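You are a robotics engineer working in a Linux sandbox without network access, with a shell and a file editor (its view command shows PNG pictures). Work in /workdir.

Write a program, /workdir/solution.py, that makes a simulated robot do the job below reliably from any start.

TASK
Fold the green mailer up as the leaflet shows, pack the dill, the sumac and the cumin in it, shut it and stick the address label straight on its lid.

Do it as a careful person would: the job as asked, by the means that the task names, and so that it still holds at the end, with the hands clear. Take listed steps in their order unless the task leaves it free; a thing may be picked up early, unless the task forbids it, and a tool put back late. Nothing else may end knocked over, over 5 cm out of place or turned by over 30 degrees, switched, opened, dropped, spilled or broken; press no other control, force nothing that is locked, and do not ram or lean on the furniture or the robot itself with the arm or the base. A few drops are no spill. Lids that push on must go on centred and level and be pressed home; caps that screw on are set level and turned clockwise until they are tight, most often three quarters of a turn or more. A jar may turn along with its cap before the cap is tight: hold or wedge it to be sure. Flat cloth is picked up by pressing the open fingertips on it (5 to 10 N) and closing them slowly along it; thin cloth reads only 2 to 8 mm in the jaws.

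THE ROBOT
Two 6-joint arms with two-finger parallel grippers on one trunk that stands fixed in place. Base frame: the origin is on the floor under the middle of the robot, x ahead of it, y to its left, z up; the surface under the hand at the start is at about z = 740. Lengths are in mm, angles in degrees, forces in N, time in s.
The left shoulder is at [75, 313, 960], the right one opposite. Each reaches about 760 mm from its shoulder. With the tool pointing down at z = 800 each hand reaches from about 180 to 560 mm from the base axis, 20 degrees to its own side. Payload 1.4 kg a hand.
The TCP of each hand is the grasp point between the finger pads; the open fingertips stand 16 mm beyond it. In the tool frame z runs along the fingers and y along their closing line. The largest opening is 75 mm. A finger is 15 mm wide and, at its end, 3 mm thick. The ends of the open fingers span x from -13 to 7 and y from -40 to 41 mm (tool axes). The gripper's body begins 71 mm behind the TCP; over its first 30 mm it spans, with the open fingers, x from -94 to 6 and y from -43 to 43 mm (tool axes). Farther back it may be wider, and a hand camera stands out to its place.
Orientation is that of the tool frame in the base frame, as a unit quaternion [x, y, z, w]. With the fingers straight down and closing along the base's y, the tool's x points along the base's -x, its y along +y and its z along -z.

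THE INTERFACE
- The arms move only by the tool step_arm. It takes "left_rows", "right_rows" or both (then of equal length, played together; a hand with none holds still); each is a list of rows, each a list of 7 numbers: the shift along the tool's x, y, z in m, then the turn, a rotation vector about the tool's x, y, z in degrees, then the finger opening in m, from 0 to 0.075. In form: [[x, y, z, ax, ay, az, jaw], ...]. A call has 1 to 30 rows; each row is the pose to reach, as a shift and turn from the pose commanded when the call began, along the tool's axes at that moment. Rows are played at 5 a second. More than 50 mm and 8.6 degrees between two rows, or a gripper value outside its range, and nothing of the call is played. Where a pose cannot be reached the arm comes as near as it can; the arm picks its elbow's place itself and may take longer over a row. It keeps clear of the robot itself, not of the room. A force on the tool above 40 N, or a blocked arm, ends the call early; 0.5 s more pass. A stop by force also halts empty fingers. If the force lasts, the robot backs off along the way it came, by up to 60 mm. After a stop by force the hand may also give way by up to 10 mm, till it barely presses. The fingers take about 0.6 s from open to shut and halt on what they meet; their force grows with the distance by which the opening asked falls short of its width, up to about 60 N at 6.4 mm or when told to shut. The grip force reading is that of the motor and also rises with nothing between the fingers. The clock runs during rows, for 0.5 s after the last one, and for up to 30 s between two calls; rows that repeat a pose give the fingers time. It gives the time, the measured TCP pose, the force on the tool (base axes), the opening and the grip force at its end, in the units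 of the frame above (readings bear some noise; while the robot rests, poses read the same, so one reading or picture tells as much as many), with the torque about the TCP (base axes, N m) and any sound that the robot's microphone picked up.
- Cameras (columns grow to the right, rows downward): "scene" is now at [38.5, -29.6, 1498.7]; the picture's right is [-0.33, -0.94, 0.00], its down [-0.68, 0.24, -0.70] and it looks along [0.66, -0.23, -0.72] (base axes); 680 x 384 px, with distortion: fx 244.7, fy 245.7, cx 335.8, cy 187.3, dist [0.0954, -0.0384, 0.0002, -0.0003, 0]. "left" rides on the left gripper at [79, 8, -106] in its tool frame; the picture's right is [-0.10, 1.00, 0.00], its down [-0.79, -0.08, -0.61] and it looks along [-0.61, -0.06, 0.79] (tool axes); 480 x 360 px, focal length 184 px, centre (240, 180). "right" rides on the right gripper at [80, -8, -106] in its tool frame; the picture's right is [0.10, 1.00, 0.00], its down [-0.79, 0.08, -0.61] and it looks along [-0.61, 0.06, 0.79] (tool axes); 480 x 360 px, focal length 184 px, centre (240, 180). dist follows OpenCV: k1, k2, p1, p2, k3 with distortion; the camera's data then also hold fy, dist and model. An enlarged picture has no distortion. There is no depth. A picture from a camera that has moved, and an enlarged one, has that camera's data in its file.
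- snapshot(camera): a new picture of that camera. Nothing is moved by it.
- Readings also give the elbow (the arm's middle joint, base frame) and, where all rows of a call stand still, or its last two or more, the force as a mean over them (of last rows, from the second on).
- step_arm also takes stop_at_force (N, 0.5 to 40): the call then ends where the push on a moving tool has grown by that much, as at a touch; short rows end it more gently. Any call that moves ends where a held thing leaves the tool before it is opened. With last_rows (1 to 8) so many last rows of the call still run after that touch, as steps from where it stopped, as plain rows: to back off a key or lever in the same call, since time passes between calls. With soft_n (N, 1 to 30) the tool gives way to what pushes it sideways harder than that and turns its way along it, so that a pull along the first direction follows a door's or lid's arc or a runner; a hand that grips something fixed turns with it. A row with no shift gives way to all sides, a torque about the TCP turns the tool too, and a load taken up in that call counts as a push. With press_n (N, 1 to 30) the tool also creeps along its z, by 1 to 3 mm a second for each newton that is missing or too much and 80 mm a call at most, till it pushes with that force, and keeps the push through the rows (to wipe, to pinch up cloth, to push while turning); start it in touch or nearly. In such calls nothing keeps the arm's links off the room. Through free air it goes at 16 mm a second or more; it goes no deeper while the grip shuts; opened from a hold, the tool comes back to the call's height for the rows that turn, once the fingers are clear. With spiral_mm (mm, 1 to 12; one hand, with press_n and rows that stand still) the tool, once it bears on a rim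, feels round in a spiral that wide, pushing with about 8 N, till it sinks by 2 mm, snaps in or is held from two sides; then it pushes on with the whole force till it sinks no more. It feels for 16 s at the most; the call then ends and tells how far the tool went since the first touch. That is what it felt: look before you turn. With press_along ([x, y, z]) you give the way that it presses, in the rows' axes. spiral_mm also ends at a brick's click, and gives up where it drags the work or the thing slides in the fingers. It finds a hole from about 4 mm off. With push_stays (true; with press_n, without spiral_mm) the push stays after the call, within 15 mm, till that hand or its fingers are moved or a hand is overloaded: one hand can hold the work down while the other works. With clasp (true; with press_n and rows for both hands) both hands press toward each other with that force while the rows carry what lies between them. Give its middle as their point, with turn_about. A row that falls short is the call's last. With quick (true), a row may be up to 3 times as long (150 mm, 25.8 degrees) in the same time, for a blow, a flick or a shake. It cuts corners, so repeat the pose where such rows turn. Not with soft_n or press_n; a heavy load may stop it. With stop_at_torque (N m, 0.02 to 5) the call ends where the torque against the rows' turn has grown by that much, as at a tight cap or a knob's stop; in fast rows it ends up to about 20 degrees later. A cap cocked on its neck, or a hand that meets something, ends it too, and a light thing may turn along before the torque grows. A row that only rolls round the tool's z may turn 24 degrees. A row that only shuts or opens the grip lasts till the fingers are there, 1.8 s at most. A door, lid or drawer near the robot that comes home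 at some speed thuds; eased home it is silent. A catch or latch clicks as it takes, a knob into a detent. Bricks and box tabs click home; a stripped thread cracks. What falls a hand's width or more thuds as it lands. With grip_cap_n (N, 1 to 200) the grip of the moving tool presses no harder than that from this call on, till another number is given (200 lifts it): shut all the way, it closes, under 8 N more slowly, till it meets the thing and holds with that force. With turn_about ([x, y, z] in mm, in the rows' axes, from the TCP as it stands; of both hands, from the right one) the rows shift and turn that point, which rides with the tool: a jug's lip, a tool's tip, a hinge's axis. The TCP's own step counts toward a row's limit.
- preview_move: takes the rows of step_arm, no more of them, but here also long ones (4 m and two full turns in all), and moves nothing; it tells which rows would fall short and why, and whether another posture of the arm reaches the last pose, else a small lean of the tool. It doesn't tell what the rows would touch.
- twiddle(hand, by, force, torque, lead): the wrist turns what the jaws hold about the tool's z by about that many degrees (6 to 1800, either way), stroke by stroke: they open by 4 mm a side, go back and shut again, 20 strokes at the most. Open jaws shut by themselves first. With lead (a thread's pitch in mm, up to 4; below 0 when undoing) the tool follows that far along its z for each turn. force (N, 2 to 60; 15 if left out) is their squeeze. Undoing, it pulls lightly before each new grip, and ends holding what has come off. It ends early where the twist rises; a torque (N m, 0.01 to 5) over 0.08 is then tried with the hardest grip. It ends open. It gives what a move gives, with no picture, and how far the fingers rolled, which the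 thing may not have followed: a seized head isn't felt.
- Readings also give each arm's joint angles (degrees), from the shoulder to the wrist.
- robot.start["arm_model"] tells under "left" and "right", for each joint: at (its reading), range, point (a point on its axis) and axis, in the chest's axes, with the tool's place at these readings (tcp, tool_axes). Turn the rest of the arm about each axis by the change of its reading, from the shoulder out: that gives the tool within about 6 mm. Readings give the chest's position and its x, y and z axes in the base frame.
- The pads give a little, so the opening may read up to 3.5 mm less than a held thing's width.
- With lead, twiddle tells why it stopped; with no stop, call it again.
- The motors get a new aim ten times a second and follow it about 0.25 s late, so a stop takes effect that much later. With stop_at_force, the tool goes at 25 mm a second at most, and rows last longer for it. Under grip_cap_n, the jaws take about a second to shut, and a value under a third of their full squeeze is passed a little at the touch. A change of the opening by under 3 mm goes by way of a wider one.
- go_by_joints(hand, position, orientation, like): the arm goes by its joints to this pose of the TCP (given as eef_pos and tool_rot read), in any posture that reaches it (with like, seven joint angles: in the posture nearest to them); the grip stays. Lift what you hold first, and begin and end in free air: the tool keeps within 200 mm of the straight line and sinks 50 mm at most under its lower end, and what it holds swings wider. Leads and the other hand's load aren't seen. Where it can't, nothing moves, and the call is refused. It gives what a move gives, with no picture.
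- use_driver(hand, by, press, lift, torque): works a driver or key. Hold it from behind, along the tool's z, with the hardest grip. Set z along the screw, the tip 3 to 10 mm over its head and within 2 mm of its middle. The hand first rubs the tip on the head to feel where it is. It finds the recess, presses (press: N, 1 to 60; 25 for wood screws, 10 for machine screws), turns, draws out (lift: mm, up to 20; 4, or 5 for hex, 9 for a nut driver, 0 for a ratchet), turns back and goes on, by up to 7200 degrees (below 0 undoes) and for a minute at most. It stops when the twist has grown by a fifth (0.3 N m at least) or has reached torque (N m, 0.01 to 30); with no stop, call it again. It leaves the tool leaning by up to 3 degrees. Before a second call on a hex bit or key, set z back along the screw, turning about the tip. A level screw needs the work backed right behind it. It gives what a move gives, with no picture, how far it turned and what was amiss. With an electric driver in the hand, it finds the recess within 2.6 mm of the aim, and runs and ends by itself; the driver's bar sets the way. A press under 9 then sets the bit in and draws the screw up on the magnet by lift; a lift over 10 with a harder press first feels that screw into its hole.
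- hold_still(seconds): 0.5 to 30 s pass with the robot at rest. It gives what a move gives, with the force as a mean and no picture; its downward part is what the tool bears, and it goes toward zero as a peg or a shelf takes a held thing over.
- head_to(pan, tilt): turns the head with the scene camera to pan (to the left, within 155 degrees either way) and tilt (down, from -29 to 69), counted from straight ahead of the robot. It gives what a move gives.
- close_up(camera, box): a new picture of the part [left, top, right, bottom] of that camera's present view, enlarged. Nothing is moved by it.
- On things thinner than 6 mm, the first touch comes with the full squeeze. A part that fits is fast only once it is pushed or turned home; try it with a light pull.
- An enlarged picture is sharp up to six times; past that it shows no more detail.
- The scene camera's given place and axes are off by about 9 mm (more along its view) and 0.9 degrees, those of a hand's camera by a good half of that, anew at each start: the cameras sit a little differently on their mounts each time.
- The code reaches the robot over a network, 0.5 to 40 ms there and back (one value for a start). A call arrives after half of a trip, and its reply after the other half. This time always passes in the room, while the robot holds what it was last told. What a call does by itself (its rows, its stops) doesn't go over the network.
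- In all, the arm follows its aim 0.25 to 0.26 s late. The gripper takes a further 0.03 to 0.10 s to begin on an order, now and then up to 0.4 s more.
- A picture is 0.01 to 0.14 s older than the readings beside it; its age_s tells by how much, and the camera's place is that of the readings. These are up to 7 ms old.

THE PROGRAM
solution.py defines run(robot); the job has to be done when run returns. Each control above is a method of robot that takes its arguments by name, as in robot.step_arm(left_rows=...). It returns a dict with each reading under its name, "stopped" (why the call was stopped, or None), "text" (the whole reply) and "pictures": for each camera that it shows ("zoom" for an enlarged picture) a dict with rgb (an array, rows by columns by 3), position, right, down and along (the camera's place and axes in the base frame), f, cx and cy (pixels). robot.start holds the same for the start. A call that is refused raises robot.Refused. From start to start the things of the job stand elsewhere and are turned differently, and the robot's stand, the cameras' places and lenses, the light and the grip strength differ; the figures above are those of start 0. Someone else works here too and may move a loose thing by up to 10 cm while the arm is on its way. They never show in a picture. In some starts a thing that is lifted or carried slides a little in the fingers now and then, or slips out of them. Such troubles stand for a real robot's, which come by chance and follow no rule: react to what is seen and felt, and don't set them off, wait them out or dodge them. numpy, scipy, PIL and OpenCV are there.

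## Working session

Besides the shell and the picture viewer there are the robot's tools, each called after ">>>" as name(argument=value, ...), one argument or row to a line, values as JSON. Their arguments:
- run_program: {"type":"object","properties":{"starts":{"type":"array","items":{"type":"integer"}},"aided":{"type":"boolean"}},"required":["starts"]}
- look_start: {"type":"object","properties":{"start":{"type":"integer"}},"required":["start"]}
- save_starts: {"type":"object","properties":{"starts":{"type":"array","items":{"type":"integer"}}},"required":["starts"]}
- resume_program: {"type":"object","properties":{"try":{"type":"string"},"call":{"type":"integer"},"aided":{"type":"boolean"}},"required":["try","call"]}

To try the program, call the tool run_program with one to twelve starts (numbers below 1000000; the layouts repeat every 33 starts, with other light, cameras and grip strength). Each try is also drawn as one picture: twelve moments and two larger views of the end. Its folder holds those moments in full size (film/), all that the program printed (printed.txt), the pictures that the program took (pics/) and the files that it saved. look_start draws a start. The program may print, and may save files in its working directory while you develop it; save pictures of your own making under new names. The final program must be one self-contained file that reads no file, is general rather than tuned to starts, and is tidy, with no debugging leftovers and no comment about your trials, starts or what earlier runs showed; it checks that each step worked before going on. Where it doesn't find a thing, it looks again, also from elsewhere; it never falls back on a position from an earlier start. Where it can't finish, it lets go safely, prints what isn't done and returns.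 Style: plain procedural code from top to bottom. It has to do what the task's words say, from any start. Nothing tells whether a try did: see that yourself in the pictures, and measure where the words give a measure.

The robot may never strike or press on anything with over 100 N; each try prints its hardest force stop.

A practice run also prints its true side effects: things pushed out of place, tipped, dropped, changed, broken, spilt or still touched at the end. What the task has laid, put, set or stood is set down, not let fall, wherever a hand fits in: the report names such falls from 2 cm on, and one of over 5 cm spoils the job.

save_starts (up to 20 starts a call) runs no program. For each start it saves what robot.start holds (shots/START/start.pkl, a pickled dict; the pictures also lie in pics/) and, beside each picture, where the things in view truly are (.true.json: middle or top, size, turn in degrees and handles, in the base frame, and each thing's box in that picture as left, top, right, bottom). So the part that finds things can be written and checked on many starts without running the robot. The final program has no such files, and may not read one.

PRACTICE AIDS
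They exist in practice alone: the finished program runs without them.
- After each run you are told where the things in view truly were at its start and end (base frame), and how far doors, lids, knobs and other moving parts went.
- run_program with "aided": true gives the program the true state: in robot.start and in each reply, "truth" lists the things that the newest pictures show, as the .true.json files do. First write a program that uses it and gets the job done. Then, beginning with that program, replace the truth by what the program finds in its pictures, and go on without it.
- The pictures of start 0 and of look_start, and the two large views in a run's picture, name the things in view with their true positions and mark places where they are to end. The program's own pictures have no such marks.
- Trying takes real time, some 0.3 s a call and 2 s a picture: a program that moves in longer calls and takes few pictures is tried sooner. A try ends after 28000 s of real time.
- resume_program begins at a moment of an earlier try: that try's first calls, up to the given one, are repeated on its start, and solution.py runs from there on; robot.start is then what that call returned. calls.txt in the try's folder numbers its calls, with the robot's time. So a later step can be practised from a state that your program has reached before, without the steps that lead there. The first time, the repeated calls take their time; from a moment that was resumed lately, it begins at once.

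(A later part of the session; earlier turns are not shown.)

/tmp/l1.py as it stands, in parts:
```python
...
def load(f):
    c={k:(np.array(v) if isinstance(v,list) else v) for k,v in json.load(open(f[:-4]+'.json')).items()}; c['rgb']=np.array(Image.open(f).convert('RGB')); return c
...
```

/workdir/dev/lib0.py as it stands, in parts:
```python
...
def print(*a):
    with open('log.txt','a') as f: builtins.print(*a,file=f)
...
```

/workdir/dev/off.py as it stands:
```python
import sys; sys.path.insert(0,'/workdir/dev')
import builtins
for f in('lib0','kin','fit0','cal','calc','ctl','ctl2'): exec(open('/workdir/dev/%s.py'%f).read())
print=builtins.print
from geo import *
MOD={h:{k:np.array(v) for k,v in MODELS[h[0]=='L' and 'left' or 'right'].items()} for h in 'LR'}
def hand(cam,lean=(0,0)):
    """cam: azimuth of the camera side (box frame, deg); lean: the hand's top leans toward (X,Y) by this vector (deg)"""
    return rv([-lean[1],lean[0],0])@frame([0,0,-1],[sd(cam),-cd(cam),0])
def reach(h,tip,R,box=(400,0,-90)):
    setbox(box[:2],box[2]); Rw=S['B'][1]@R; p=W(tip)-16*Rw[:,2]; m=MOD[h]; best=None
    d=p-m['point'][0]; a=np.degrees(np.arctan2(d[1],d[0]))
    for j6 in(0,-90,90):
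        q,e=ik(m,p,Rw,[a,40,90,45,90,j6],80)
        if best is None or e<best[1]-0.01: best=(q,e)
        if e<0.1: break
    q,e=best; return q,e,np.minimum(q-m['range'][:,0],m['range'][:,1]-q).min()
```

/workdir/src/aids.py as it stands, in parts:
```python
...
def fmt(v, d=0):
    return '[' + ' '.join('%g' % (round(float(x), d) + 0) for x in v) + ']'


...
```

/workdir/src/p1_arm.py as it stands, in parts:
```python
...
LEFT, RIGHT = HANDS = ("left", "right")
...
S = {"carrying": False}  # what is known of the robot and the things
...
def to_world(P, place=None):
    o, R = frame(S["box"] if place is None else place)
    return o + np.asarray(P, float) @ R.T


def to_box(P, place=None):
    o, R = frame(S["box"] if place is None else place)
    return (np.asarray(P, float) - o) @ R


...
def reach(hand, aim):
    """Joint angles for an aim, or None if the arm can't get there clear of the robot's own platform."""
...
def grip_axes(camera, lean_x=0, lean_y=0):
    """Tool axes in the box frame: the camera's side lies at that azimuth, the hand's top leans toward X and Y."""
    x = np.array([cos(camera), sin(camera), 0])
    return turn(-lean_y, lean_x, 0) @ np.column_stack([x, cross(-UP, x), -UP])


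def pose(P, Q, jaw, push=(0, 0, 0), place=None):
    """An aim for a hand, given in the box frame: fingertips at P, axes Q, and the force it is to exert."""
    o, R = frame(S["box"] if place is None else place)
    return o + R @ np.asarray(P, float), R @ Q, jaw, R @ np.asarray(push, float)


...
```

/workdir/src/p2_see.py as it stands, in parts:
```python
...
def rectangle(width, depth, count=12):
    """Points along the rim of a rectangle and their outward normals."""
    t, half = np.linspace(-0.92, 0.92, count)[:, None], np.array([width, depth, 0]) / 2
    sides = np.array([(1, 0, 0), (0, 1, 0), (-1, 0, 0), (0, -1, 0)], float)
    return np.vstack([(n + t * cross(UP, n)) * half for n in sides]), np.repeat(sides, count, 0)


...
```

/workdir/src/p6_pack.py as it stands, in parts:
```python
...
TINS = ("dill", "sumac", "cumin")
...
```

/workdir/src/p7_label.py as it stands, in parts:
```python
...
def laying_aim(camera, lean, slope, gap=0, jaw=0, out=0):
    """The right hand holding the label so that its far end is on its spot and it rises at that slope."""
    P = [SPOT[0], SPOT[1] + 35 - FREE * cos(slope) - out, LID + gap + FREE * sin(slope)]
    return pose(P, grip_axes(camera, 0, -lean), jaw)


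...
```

View /tmp/m.png

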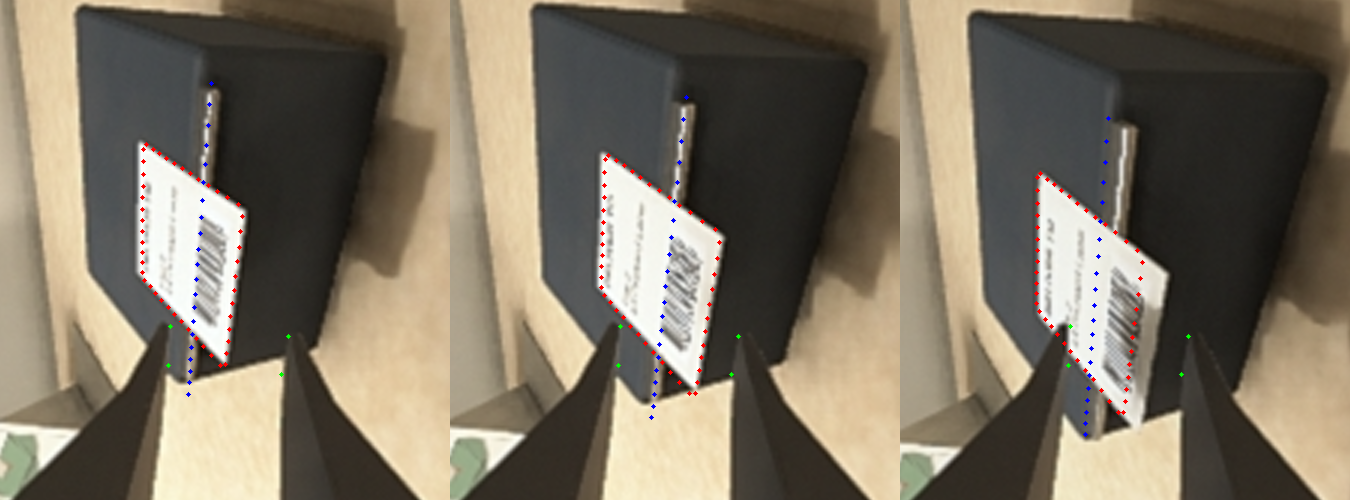

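```bash
cd /workdir && cat > /tmp/c10.py <<'E'
exec(open('/workdir/dev/chk.py').read())
L=pickle.load(open('/workdir/dev/layouts.pkl','rb'))
def fa(place,camera,lean,y=0,z=0,back=0):
    Q=grip_axes(camera,0,-lean)
    return pose(np.array([0,-14+y,75+z])-(8+back)*Q[:,2],Q,36,place=place)
for s in range(33):
    T=L[s]['T']['address label']; pl=np.array([*T['centre'][:2],T['yaw'],75.])
    out=[]
    for camera in (0,180):
        ok=[lean for lean in range(60,24,-5) if all(reach(RIGHT,fa(pl,camera,lean,*w)) is not None for w in ((0,0,0),(0,0,35),(0,50,0)))]
        out.append((max(ok),min(ok)) if ok else None)
    print(s,pl[:3],out)
for yaw in(-90,-80,-72):
  for x in(400,425,450):
    for y in (-20,30):
      S['box']=np.array([x,y,yaw])
      print(yaw,x,y,[[lean for lean in range(60,19,-10) if all(reach(RIGHT,laying_aim(c,lean,10,g)) is not None for g in(0,70))] for c in (0,180)])
E
python3 /tmp/c10.py
```

```text
0 [ 453. -445.  -58.] [None, (60, 25)]
1 [ 471. -302. -126.] [(60, 25), None]
2 [ 457. -256.  -95.] [(60, 25), (60, 25)]
3 [ 379. -282.  -56.] [None, (60, 25)]
4 [ 399. -415.  -78.] [None, (60, 25)]
5 [ 562. -326. -113.] [(60, 25), (60, 25)]
6 [ 371. -300. -117.] [(60, 25), None]
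7 [ 459. -262. -124.] [(60, 25), None]
8 [ 384. -281. -103.] [(60, 25), (45, 25)]
9 [ 537. -377.  -69.] [(60, 60), (60, 25)]
10 [ 494. -193.  -95.] [(60, 25), (60, 25)]
11 [ 450. -391.  -74.] [None, (60, 25)]
12 [ 460. -213.  -82.] [(60, 25), (60, 25)]
13 [ 605. -382.  -55.] [None, (60, 25)]
14 [ 540. -424. -111.] [(60, 25), (60, 25)]
15 [ 556. -420.  -63.] [None, (60, 25)]
16 [ 433. -364.  -80.] [(55, 25), (60, 25)]
17 [ 498. -358. -106.] [(60, 25), (60, 25)]
18 [ 458. -417.  -54.] [None, (60, 25)]
19 [ 399. -329. -109.] [(60, 25), (45, 25)]
20 [ 450. -345.  -93.] [(60, 25), (60, 25)]
21 [ 395. -344. -117.] [(60, 25), (45, 25)]
22 [ 337. -440.  -98.] [(45, 25), (45, 25)]
23 [ 484. -342. -112.] [(60, 25), (60, 25)]
24 [ 344. -428.  -62.] [None, (55, 25)]
25 [ 525. -287.  -60.] [(60, 55), (60, 25)]
26 [ 535. -222. -118.] [(60, 25), None]
27 [ 474. -328.  -94.] [(60, 25), (60, 25)]
28 [ 432. -369. -103.] [(55, 25), (55, 25)]
29 [ 617. -435.  -53.] [None, (60, 40)]
30 [ 342. -341.  -59.] [None, (55, 25)]
31 [ 486. -340. -119.] [(60, 25), (60, 25)]
32 [ 546. -288. -124.] [(60, 25), None]
-90 400 -20 [[60, 50, 40, 30, 20], []]
-90 400 30 [[60, 50, 40, 30, 20], []]
-90 425 -20 [[60, 50, 40, 30, 20], []]
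-90 425 30 [[60, 50, 40, 30, 20], []]
-90 450 -20 [[60, 50, 40, 30, 20], []]
-90 450 30 [[60, 50, 40, 30, 20], []]
-80 400 -20 [[60, 50, 40, 30, 20], [60, 50, 40, 30, 20]]
-80 400 30 [[60, 50, 40, 30, 20], [60]]
-80 425 -20 [[60, 50, 40, 30, 20], [60, 50, 40, 30, 20]]
-80 425 30 [[60, 50, 40, 30, 20], [60]]
-80 450 -20 [[60, 50, 40, 30, 20], [60, 50, 40, 30, 20]]
-80 450 30 [[60, 50, 40, 30, 20], [60, 50, 40]]
-72 400 -20 [[60, 50, 40, 30, 20], [60, 50, 40, 30, 20]]
-72 400 30 [[60, 50, 40, 30, 20], [60, 50, 40, 30, 20]]
-72 425 -20 [[60, 50, 40, 30, 20], [60, 50, 40, 30, 20]]
-72 425 30 [[60, 50, 40, 30, 20], [60, 50, 40, 30, 20]]
-72 450 -20 [[60, 50, 40, 30, 20], [60, 50, 40, 30, 20]]
-72 450 30 [[60, 50, 40, 30, 20], [60, 50, 40, 30, 20]]
```

```bash
cd /workdir && cat > /tmp/c11.py <<'E'
exec(open('/workdir/dev/chk.py').read())
L=pickle.load(open('/workdir/dev/layouts.pkl','rb'))
for s in range(33):
    T=L[s]['T']; e=L[s]['edge'][0]; pl=L[s]['place']
    b=T['white parcel board']; f=T['label feeder']; lb=T['address label']
    B=to_world(rectangle(*b['size'][:2],30)[0],[*b['centre'][:2],b['yaw']]); F=to_world(rectangle(*f['size'][:2],30)[0],[*f['centre'][:2],f['yaw']])
    x1=max(min(e+68,345),e+25); x2=max(372,e+50)
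    def hi(P,lo_,hi_): m=(P[:,0]>lo_)&(P[:,0]<hi_); return P[m,1].min() if m.any() else 999
    def lo(P,lo_,hi_): m=(P[:,0]>lo_)&(P[:,0]<hi_); return P[m,1].max() if m.any() else -999
    tins=np.array([T[n]['centre'] for n in TINS])
    print('%2d edge %3.0f x %3.0f %3.0f pl %s | board y %4.0f (all %4.0f) feeder y %4.0f (all %4.0f) | ymax %4.0f ymin215 %4.0f ymin290 %4.0f'%(s,e,x1,x2,fmt(pl),hi(B,x1-55,x2+85),B[:,1].min(),lo(F,x1-55,x2+85),F[:,1].max(),hi(B,x1-55,x2+85)-215,lo(F,x1-55,x2+85)+215,lo(F,x2-100,x2+120)+290), fmt(to_box(tins,[*b['centre'][:2],b['yaw']])[:,:2].ravel()), b['size'])
E
python3 /tmp/c11.py
```

```text
Traceback (most recent call last):
  File "/tmp/c11.py", line 5, in <module>
    b=T['white parcel board']; f=T['label feeder']; lb=T['address label']
      ~^^^^^^^^^^^^^^^^^^^^^^
KeyError: 'white parcel board'
```

```bash
cd /workdir && python3 - <<'E'
import pickle
L=pickle.load(open('dev/layouts.pkl','rb'))
import collections
c=collections.Counter(k for s in L for k in L[s]['T'])
print(c)
for s in (0,1,2,3):
    print(s,[(k,v['centre'],v['size'],v['yaw']) for k,v in L[s]['T'].items() if 'board' in k or k in('dill','sumac','cumin')])
E
```

```text
Counter({'green mailer': 33, 'dill': 33, 'green mailer inside': 33, 'sumac': 33, 'cumin': 33, 'address label': 33, 'green mailer right front ear': 33, 'green mailer right wall top': 30, 'green mailer right outer wall': 29, 'green mailer right inner wall': 29, 'green mailer front wall': 24, 'green mailer left front ear': 23, 'green mailer left outer wall': 19, 'green mailer right back ear': 19, 'green mailer left wall top': 18, 'green mailer back wall': 17, 'green mailer left inner wall': 15, 'label feeder': 12, 'white parcel board': 12, 'green mailer left back ear': 10, 'green mailer right lid wing':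 9, 'green mailer lid': 3, 'green mailer left lid wing': 1})
0 [('dill', [614.0, 224.0, 759.0], [42.0, 42.0, 22.0], 27.0), ('sumac', [575.0, 300.0, 759.0], [42.0, 42.0, 22.0], 27.0), ('cumin', [537.0, 376.0, 759.0], [42.0, 42.0, 22.0], 27.0)]
1 [('dill', [475.0, 314.0, 759.0], [42.0, 42.0, 22.0], 12.0), ('sumac', [457.0, 398.0, 759.0], [42.0, 42.0, 22.0], 12.0), ('cumin', [440.0, 481.0, 759.0], [42.0, 42.0, 22.0], 12.0), ('white parcel board', [457.0, 398.0, 744.0], [120.0, 260.0, 8.0], 12.0)]
2 [('dill', [434.0, 388.0, 759.0], [42.0, 42.0, 22.0], -18.0), ('sumac', [461.0, 469.0, 759.0], [42.0, 42.0, 22.0], -18.0), ('cumin', [488.0, 550.0, 759.0], [42.0, 42.0, 22.0], -18.0), ('white parcel board', [461.0, 469.0, 744.0], [120.0, 260.0, 8.0], -18.0)]
3 [('dill', [396.0, 424.0, 759.0], [42.0, 42.0, 22.0], -106.0), ('sumac', [478.0, 401.0, 759.0], [42.0, 42.0, 22.0], -106.0), ('cumin', [560.0, 378.0, 759.0], [42.0, 42.0, 22.0], -106.0)]
```

```bash
cd /workdir && cat > /tmp/c11.py <<'E'
exec(open('/workdir/dev/chk.py').read())
L=pickle.load(open('/workdir/dev/layouts.pkl','rb'))
for s in range(33):
    T=L[s]['T']; e=L[s]['edge'][0]; pl=L[s]['place']
    b=T['sumac']; lb=T['address label']
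    B=to_world(rectangle(120,260,30)[0],[*b['centre'][:2],b['yaw']]); F=to_world(rectangle(120,122,30)[0]+[0,47,0],[*lb['centre'][:2],lb['yaw']])
    x1=max(min(e+68,345),e+25); x2=max(372,e+50)
    def hi(P,lo_,hi_): m=(P[:,0]>lo_)&(P[:,0]<hi_); return P[m,1].min() if m.any() else 999
    def lo(P,lo_,hi_): m=(P[:,0]>lo_)&(P[:,0]<hi_); return P[m,1].max() if m.any() else -999
    print('%2d edge %3.0f x %3.0f %3.0f pl %s | board y %4.0f (all %4.0f) feeder y %4.0f (all %4.0f) | ymax %4.0f ymin215 %4.0f ymin290 %4.0f'%(s,e,x1,x2,fmt(pl),hi(B,x1-55,x2+85),B[:,1].min(),lo(F,x1-55,x2+85),F[:,1].max(),hi(B,x1-55,x2+85)-215,lo(F,x1-55,x2+85)+215,lo(F,x2-100,x2+120)+290))
E
python3 /tmp/c11.py
```

```text
 0 edge 327 x 352 377 pl [472 -2 -79] | board y  999 (all  159) feeder y -370 (all -339) | ymax  784 ymin215 -155 ymin290  -58
 1 edge 260 x 328 372 pl [415 1 -64] | board y  259 (all  259) feeder y -298 (all -248) | ymax   44 ymin215  -83 ymin290   38
 2 edge 306 x 345 372 pl [452 48 -96] | board y  334 (all  328) feeder y -195 (all -195) | ymax  119 ymin215   20 ymin290   95
 3 edge 200 x 268 372 pl [336 95 -74] | board y  347 (all  310) feeder y -175 (all -175) | ymax  132 ymin215   40 ymin290  115
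 4 edge 254 x 322 372 pl [406 -50 -122] | board y  999 (all  221) feeder y -342 (all -335) | ymax  784 ymin215 -127 ymin290  -45
 5 edge 322 x 347 372 pl [457 -36 -120] | board y  999 (all  221) feeder y -999 (all -267) | ymax  784 ymin215 -784 ymin290 -709
 6 edge 215 x 283 372 pl [372 68 -97] | board y  286 (all  286) feeder y -242 (all -242) | ymax   71 ymin215  -27 ymin290   48
 7 edge 268 x 336 372 pl [402 -9 -94] | board y  215 (all  215) feeder y -240 (all -207) | ymax    0 ymin215  -25 ymin290   83
 8 edge 274 x 342 372 pl [390 27 -102] | board y  254 (all  254) feeder y -220 (all -220) | ymax   39 ymin215   -5 ymin290   70
 9 edge 352 x 377 402 pl [484 -56 -73] | board y  206 (all  160) feeder y -999 (all -284) | ymax   -9 ymin215 -784 ymin290  -29
10 edge 267 x 335 372 pl [415 108 -115] | board y  498 (all  319) feeder y -999 (all -132) | ymax  283 ymin215 -784 ymin290  158
11 edge 309 x 345 372 pl [463 -112 -114] | board y  329 (all  259) feeder y -327 (all -305) | ymax  114 ymin215 -112 ymin290  -27
12 edge 317 x 345 372 pl [463 112 -87] | board y  391 (all  287) feeder y -153 (all -139) | ymax  176 ymin215   62 ymin290  142
13 edge 361 x 386 411 pl [477 -70 -75] | board y  428 (all  296) feeder y -999 (all -274) | ymax  213 ymin215 -784 ymin290 -709
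14 edge 325 x 350 375 pl [464 -53 -83] | board y  274 (all  211) feeder y -999 (all -365) | ymax   59 ymin215 -784 ymin290 -709
15 edge 357 x 382 407 pl [482 13 -87] | board y  261 (all  256) feeder y -999 (all -320) | ymax   46 ymin215 -784 ymin290  -79
16 edge 265 x 333 372 pl [419 -71 -68] | board y  225 (all  188) feeder y -299 (all -287) | ymax   10 ymin215  -84 ymin290   -3
17 edge 274 x 342 372 pl [392 -9 -99] | board y  268 (all  213) feeder y -999 (all -298) | ymax   53 ymin215 -784 ymin290  -40
18 edge 328 x 353 378 pl [470 -54 -122] | board y  190 (all  190) feeder y -340 (all -308) | ymax  -25 ymin215 -125 ymin290  -25
19 edge 215 x 283 372 pl [365 -44 -89] | board y  267 (all  267) feeder y -269 (all -269) | ymax   52 ymin215  -54 ymin290   21
20 edge 309 x 345 372 pl [469 16 -126] | board y  999 (all  241) feeder y -285 (all -285) | ymax  784 ymin215  -70 ymin290    5
21 edge 216 x 284 372 pl [365 -27 -81] | board y  249 (all  220) feeder y -286 (all -286) | ymax   34 ymin215  -71 ymin290    4
22 edge 224 x 292 372 pl [349 -31 -88] | board y  174 (all  174) feeder y -379 (all -379) | ymax  -41 ymin215 -164 ymin290  -89
23 edge 303 x 345 372 pl [456 -11 -63] | board y  317 (all  317) feeder y -374 (all -283) | ymax  102 ymin215 -159 ymin290    4
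24 edge 206 x 274 372 pl [351 -79 -71] | board y  277 (all  269) feeder y -327 (all -327) | ymax   62 ymin215 -112 ymin290  -37
25 edge 306 x 345 372 pl [454 94 -85] | board y  478 (all  308) feeder y -999 (all -183) | ymax  263 ymin215 -784 ymin290   52
26 edge 328 x 353 378 pl [467 72 -79] | board y  999 (all  281) feeder y -999 (all -165) | ymax  784 ymin215 -784 ymin290   26
27 edge 272 x 340 372 pl [412 40 -95] | board y  345 (all  345) feeder y -371 (all -268) | ymax  130 ymin215 -156 ymin290   22
28 edge 308 x 345 372 pl [459 6 -76] | board y  223 (all  223) feeder y -308 (all -308) | ymax    8 ymin215  -93 ymin290  -18
29 edge 351 x 376 401 pl [489 -116 -79] | board y  212 (all  126) feeder y -999 (all -325) | ymax   -3 ymin215 -784 ymin290 -709
30 edge 205 x 273 372 pl [367 7 -97] | board y  236 (all  226) feeder y -236 (all -236) | ymax   21 ymin215  -21 ymin290   54
31 edge 314 x 345 372 pl [471 36 -81] | board y  291 (all  255) feeder y -365 (all -283) | ymax   76 ymin215 -150 ymin290  -12
32 edge 302 x 345 372 pl [445 21 -105] | board y  277 (all  277) feeder y -999 (all -233) | ymax   62 ymin215 -784 ymin290 -709
```

```bash
cd /workdir && cat dev/mock.py dev/geo.py | cut -c1-260
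```

```text
"""dry run of ../solution.py on a kinematic stand-in"""
import sys,pickle,json,runpy,os,copy
exec(open('/workdir/dev/off.py').read())
def segd(a,b,c,d):
    t=np.linspace(0,1,12)[:,None]; P=a+t*(b-a); e=d-c; s=np.clip((P-c)@e/(e@e+1e-9),0,1)[:,None]
    return np.linalg.norm(P-c-s*e,axis=1).min()
def caps(m,q):
    P,Q,p,ax=fk(m,q); w=P+Q@[-44,0,-110]
    return [('upper',p[1],p[2],40),('fore',p[2],p[3],38),('wrist',p[3],p[4],70),('yawm',p[4]-ax[4]*30,p[4]+ax[4]*80*np.sign((p[5]-p[4])@ax[4]),35),('roll',p[5],w,34),('camc',P+Q@[-20,0,-125],P+Q@[88,0,-118],24),('bodyc',P+Q@[-70,0,-90],P+Q@[-20,0,-90],40)]
def armgap(ml,ql,mr,qr):
    return min((segd(a[1],a[2],b[1],b[2])-a[3]-b[3],a[0],b[0]) for a in caps(ml,ql) for b in caps(mr,qr))
def bodygap(m,q):
    out=[]
    for n,a,b,r in caps(m,q)[1:]:
        P=a+np.linspace(0,1,8)[:,None]*(b-a); out.append((np.linalg.norm(np.maximum(np.c_[P[:,0]-160,np.abs(P[:,1])-440,P[:,2]-880],0),axis=1).min()-r,n))
    return min(out)
class Mock:
    class Refused(Exception): pass
    def __init__(s,st):
        s.start=pickle.load(open('/workdir/shots/%d/start.pkl'%st,'rb')); t=json.load(open('/workdir/shots/%d/pics/000_scene.true.json'%st))
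        s.start['truth']=t; s.r={k:v for k,v in s.start.items() if k!='pictures'}; s.n=0
        s.m={h:arm_model(s.start,h) for h in HANDS}; s.q={h:np.array(s.start[h+'_joint angles'])[JI] for h in HANDS}
        s.c={h:(np.array(s.start[h+'_eef_pos']),Rot.from_quat(s.start[h+'_tool_rot']).as_matrix()) for h in HANDS}; s.j={h:75 for h in HANDS}
    def reply(s): return dict(copy.deepcopy(s.r),text='',stopped=None)
    def head_to(s,**k): return s.reply()
    def hold_still(s,seconds): s.r['clock']+=seconds; return s.reply()
    def snapshot(s,camera): return dict(pictures={camera:s.start['pictures'][camera]})
    def close_up(s,camera,box): return dict(pictures={'zoom':s.start['pictures'][camera]})
    def step_arm(s,left_rows=None,right_rows=None,**k):
        s.n+=1; rows={h:r for h,r in zip(HANDS,(left_rows,right_rows)) if r}; c0=dict(s.c); warn={}
        def w(key,v,txt):
            if key not in warn or v<warn[key][0]: warn[key]=(v,txt)
        n=len(list(rows.values())[0]); assert n<=30
        for i in range(n):
            for h,r in rows.items():
                p,R=c0[h]; r=r[i]; p,R=p+R@np.array(r[:3])*1000,R@rv(r[3:6]); assert 0<=r[6]<=0.075,r
                qk=3 if k.get("quick") else 1; assert np.linalg.norm(p-s.c[h][0])<=50*qk and np.linalg.norm(rvec(R.T@s.c[h][1]))<=8.6*qk,('row too long',s.n,i)
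                s.c[h]=(p,R); s.j[h]=r[6]*1000; s.q[h],e=ik(s.m[h],p,R,s.q[h])
                if e>1: w(h+'ik',-e,'%s ik %.1f q %s'%(h,e,s.q[h]))
                D=getattr(s,'free',None) and h in s.free and s.card(h,p,R,s.j[h])
                if D: w(h+'c',D[0],'card %s row %d/%d'%(D,i,n))
                g=bodygap(s.m[h],s.q[h])
                if g[0]<15: w(h+'b',g[0],'%s body %.0f %s row %d'%(h,*g,i))
            g=armgap(s.m['left'],s.q['left'],s.m['right'],s.q['right'])
            if g[0]<15: w('a',g[0],'arms %.0f %s %s row %d'%(*g,i))
            D=[d for d in dists(None,{h[0].upper():(s.c[h][0]+16*s.c[h][1][:,2]-[0,0,740],s.c[h][1],s.j[h]) for h in HANDS},12) if not(d[2]=='table' and d[1][1:4] in('tip','fin'))]
            if D: w('h',D[0][0],'hands %s row %d'%(D[0],i))
        for v in warn.values(): print('call',s.n,v[1])
        for h in rows:
            q=s.q[h]; s.r[h+'_eef_pos']=s.c[h][0].tolist(); s.r[h+'_tool_rot']=Rot.from_matrix(s.c[h][1]).as_quat().tolist(); s.r[h+'_joint angles']=[q[0],q[1],0,*q[2:]]; s.r[h+'_opening']=s.j[h]
        s.r['clock']+=n*.2+.5
        return s.reply()
if __name__=='__main__':
    os.makedirs('/tmp/mock',exist_ok=True); os.chdir('/tmp/mock'); os.system('rm -f *')
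    m=Mock(int(sys.argv[1])); runpy.run_path('/workdir/solution.py')['run'](m); print('calls',m.n,'clock',round(m.r['clock']))
    os.system('grep UNREACH log.txt | head -5')
"""offline geometry: hands, blank, distances, drawing (box frame)"""
import numpy as np, cv2
from scipy.spatial import ConvexHull
from scipy.spatial.transform import Rotation as Rot
def rv(x): return Rot.from_rotvec(np.radians(x)).as_matrix()
def boxv(x,y,z): return np.array([(a,b,c) for a in x for b in y for c in z],float)
def sect(secs,s): return np.array([(x,s*y,z) for z,x0,t in secs for x in(x0,5) for y in(0,t)],float)
def cyl(r,z0,z1,x=0): return np.array([(x+r*np.cos(a),r*np.sin(a),z) for a in np.arange(12)*np.pi/6 for z in(z0,z1)])
HP={}
for s,n in((1,'p'),(-1,'m')):
    HP['tip'+n]=sect([(16,-7,3),(-10,-30,6)],s); HP['fin'+n]=sect([(-10,-30,6),(-30,-48,13),(-65,-90,22),(-71,-90,22)],s)
HP['body']=boxv((-94,6),(-43,43),(-101,-71)); HP['motor']=cyl(30,-185,-101,-44)
HP['conn']=boxv((-98,-70),(-16,16),(-135,-101))
HP['cam']=boxv((-16,16),(-16,16),(-16,16))@rv([0,-38,0]).T+[88,0,-118]; HP['stalk']=boxv((-20,85),(-14,14),(-135,-119))
T=2.8
POLY={'base':[(-93,-46.5),(93,-46.5),(93,46.5),(-93,46.5)],'fw':[(-89.5,-98.5),(89.5,-98.5),(89.5,-46.5),(-89.5,-46.5)],
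 'bw':[(-89.5,99),(89.5,99),(89.5,46.5),(-89.5,46.5)],'lid':[(-81.7,99),(81.7,99),(81.7,188),(-81.7,188)],
 'tuck':[(s*x,y) for s in(1,-1) for x,y in((77,188),(77,213),(70.7,228.3),(56,234.5))]}
HINGE={'fw':('base',(0,-46.5),(-1,0,0)),'bw':('base',(0,46.5),(1,0,0)),'lid':('bw',(0,99),(1,0,0)),'tuck':('lid',(0,188),(1,0,0))}
for s,n in((1,'r'),(-1,'l')):
    for k,par,x,pl in(('fe','fw',89.5,[(89.5,-96.5),(106,-96),(131,-81),(131,-49),(89.5,-49)]),('be','bw',89.5,[(89.5,96.5),(106,96.5),(131,81),(131,49),(89.5,49)]),
        ('ow','base',93,[(93,-47.7),(145.7,-47.7),(145.7,47.7),(93,47.7)]),('wt',n+'ow',145.7,[(145.7,-43.5),(152.8,-43.2),(152.8,43.2),(145.7,43.5)]),
        ('iw',n+'wt',152.8,[(152.8,-43.2),(202.5,-40.5),(202.5,40.5),(152.8,43.2)]),('wg','lid',81.7,[(81.7,181),(125,166),(125,139),(112,119),(100,108),(81.7,101.5)])):
        POLY[n+k]=[(s*a,b) for a,b in pl]; HINGE[n+k]=(par,(s*x,0),(0,-s,0))
BP={k:np.array([(x,y,z) for x,y in v for z in(0,T)],float) for k,v in POLY.items()}
def panel_poses(A):
    out={'base':(np.zeros(3),np.eye(3))}
    for k,(par,(x,y),ax) in HINGE.items():
        p,R=out[par]; Q=rv(np.array(ax)*A.get(k,0)); o=np.array([x,y,T/2]); out[k]=(p+R@(o-Q@o),R@Q)
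    return out
def on(A,k,P):
    p,R=panel_poses(A)[k]; return p+R@np.array(P,float)
PARTS={**{'L'+k:v for k,v in HP.items()},**{'R'+k:v for k,v in HP.items()},**BP}
FACES={}
for k,v in PARTS.items():
    H=ConvexHull(v); f={}
    for s,e in zip(H.simplices,H.equations): f.setdefault(tuple(e.round(3)),set()).update(s)
    FACES[k]=[]
    for e,s in f.items():
        s=list(s); P=v[s]; c=P.mean(0); a=(P[0]-c)/np.linalg.norm(P[0]-c); b=np.cross(e[:3],a)
        FACES[k].append((np.array(e[:3]),P[np.argsort(np.arctan2((P-c)@b,(P-c)@a))]))
NRM={k:np.array([n for n,_ in f]) for k,f in FACES.items()}; EDG={}
for k,f in FACES.items():
    e=np.vstack([P-np.roll(P,1,0) for _,P in f]); e/=np.linalg.norm(e,axis=1)[:,None]; keep=[]
    for x in e:
        if all(abs(x@y)<0.995 for y in keep): keep.append(x)
    EDG[k]=np.array(keep)
def poses(A,hands):
    """hands: {'L':(tip,R,jaw)} tip = tool point (0,0,16) in the box frame"""
    out=dict(panel_poses(A)) if A is not None else {}
    for h,(t,R,j) in hands.items():
        p=np.array(t,float)-16*R[:,2]
        for k in HP: out[h+k]=(p+R[:,1]*j/2*({'p':1,'m':-1}[k[-1]] if k[:3] in('tip','fin') else 0),R)
    return out
def dists(A,hands,lim=25):
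    P=poses(A,hands)
    V={k:p+PARTS[k]@R.T for k,(p,R) in P.items()}; lo={k:v.min(0) for k,v in V.items()}; hi={k:v.max(0) for k,v in V.items()}; out=[]
    def d(a,b):
        if max((lo[a]-hi[b]).max(),(lo[b]-hi[a]).max())>lim: return
        c=np.cross((EDG[a]@P[a][1].T)[:,None],EDG[b]@P[b][1].T).reshape(-1,3); n=np.linalg.norm(c,axis=1); c=c[n>.02]/n[n>.02,None]
        w=(V[a][:,None]-V[b]).reshape(-1,3); w=w[(w*w).sum(1).argmin()]
        ax=np.vstack([NRM[a]@P[a][1].T,NRM[b]@P[b][1].T,c,w/(np.linalg.norm(w)+1e-9)+1e-9]); x,y=V[a]@ax.T,V[b]@ax.T
        g=np.maximum(x.min(0)-y.max(0),y.min(0)-x.max(0)).max()
        if g<lim: out.append((round(float(g),1),a,b))
    for h in hands:
        for k in HP:
            if A is not None:
                for b in BP: d(h+k,b)
            z=(P[h+k][0]+PARTS[h+k]@P[h+k][1].T)[:,2].min()
            if z<lim: out.append((round(float(z),1),h+k,'table'))
    if len(hands)==2:
        for a in HP:
            for b in HP: d('L'+a,'R'+b)
    return sorted(out)
def brief(D,n=8):
    seen={}
    for x,a,b in D:
        key=(a[0],b[0] if b[0] in 'LR' else b)
        seen.setdefault(key,'%s-%s %.1f'%(a,b,x))
    return ', '.join(list(seen.values())[:n])
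def draw(A,hands,az=-60,el=30,sc=1.3,c=(0,20,50),size=(520,440),txt=''):
    P=poses(A,hands); W,H=size
    f=np.array([np.cos(np.radians(el))*np.cos(np.radians(az)),np.cos(np.radians(el))*np.sin(np.radians(az)),np.sin(np.radians(el))])
    r=np.array([-np.sin(np.radians(az)),np.cos(np.radians(az)),0]); u=np.cross(f,r)
    im=np.full((H,W,3),225,np.uint8); Z=np.full((H,W),-1e9); yy,xx=np.mgrid[:H,:W]
    for k,(p,R) in P.items():
        col=np.array((200,110,70) if k[0]=='L' else (70,90,210) if k[0]=='R' else (90,170,90))
        for n,F in FACES[k]:
            n=R@n
            if n@f<=1e-3: continue
            Q=p+F@R.T-c; uv=np.c_[W/2+sc*Q@r,H/2-sc*Q@u]; m=np.zeros((H,W),np.uint8)
            pts=(uv*16).astype(np.int32); cv2.fillConvexPoly(m,pts,1,shift=4); cv2.polylines(m,[pts],True,2,shift=4); i=m>0
            z=np.clip((Q[0]@n-(n@r)*(xx[i]-W/2)/sc+(n@u)*(yy[i]-H/2)/sc)/(n@f),(Q@f).min(),(Q@f).max())
            ok=z>Z[i]; a,b=yy[i][ok],xx[i][ok]; Z[a,b]=z[ok]
            im[a,b]=(col*(0.65+0.35*(n@np.array([.3,-.4,.86])))*np.where(m[a,b]==2,.5,1)[:,None]).clip(0,255)
    cv2.putText(im,txt,(4,14),0,.45,(0,0,0),1); return im
def sheet(ims,cols=3,fn='/tmp/g.png'):
    ims=ims+[ims[0]*0]*(-len(ims)%cols); cv2.imwrite(fn,np.vstack([np.hstack(ims[i:i+cols]) for i in range(0,len(ims),cols)]))
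```

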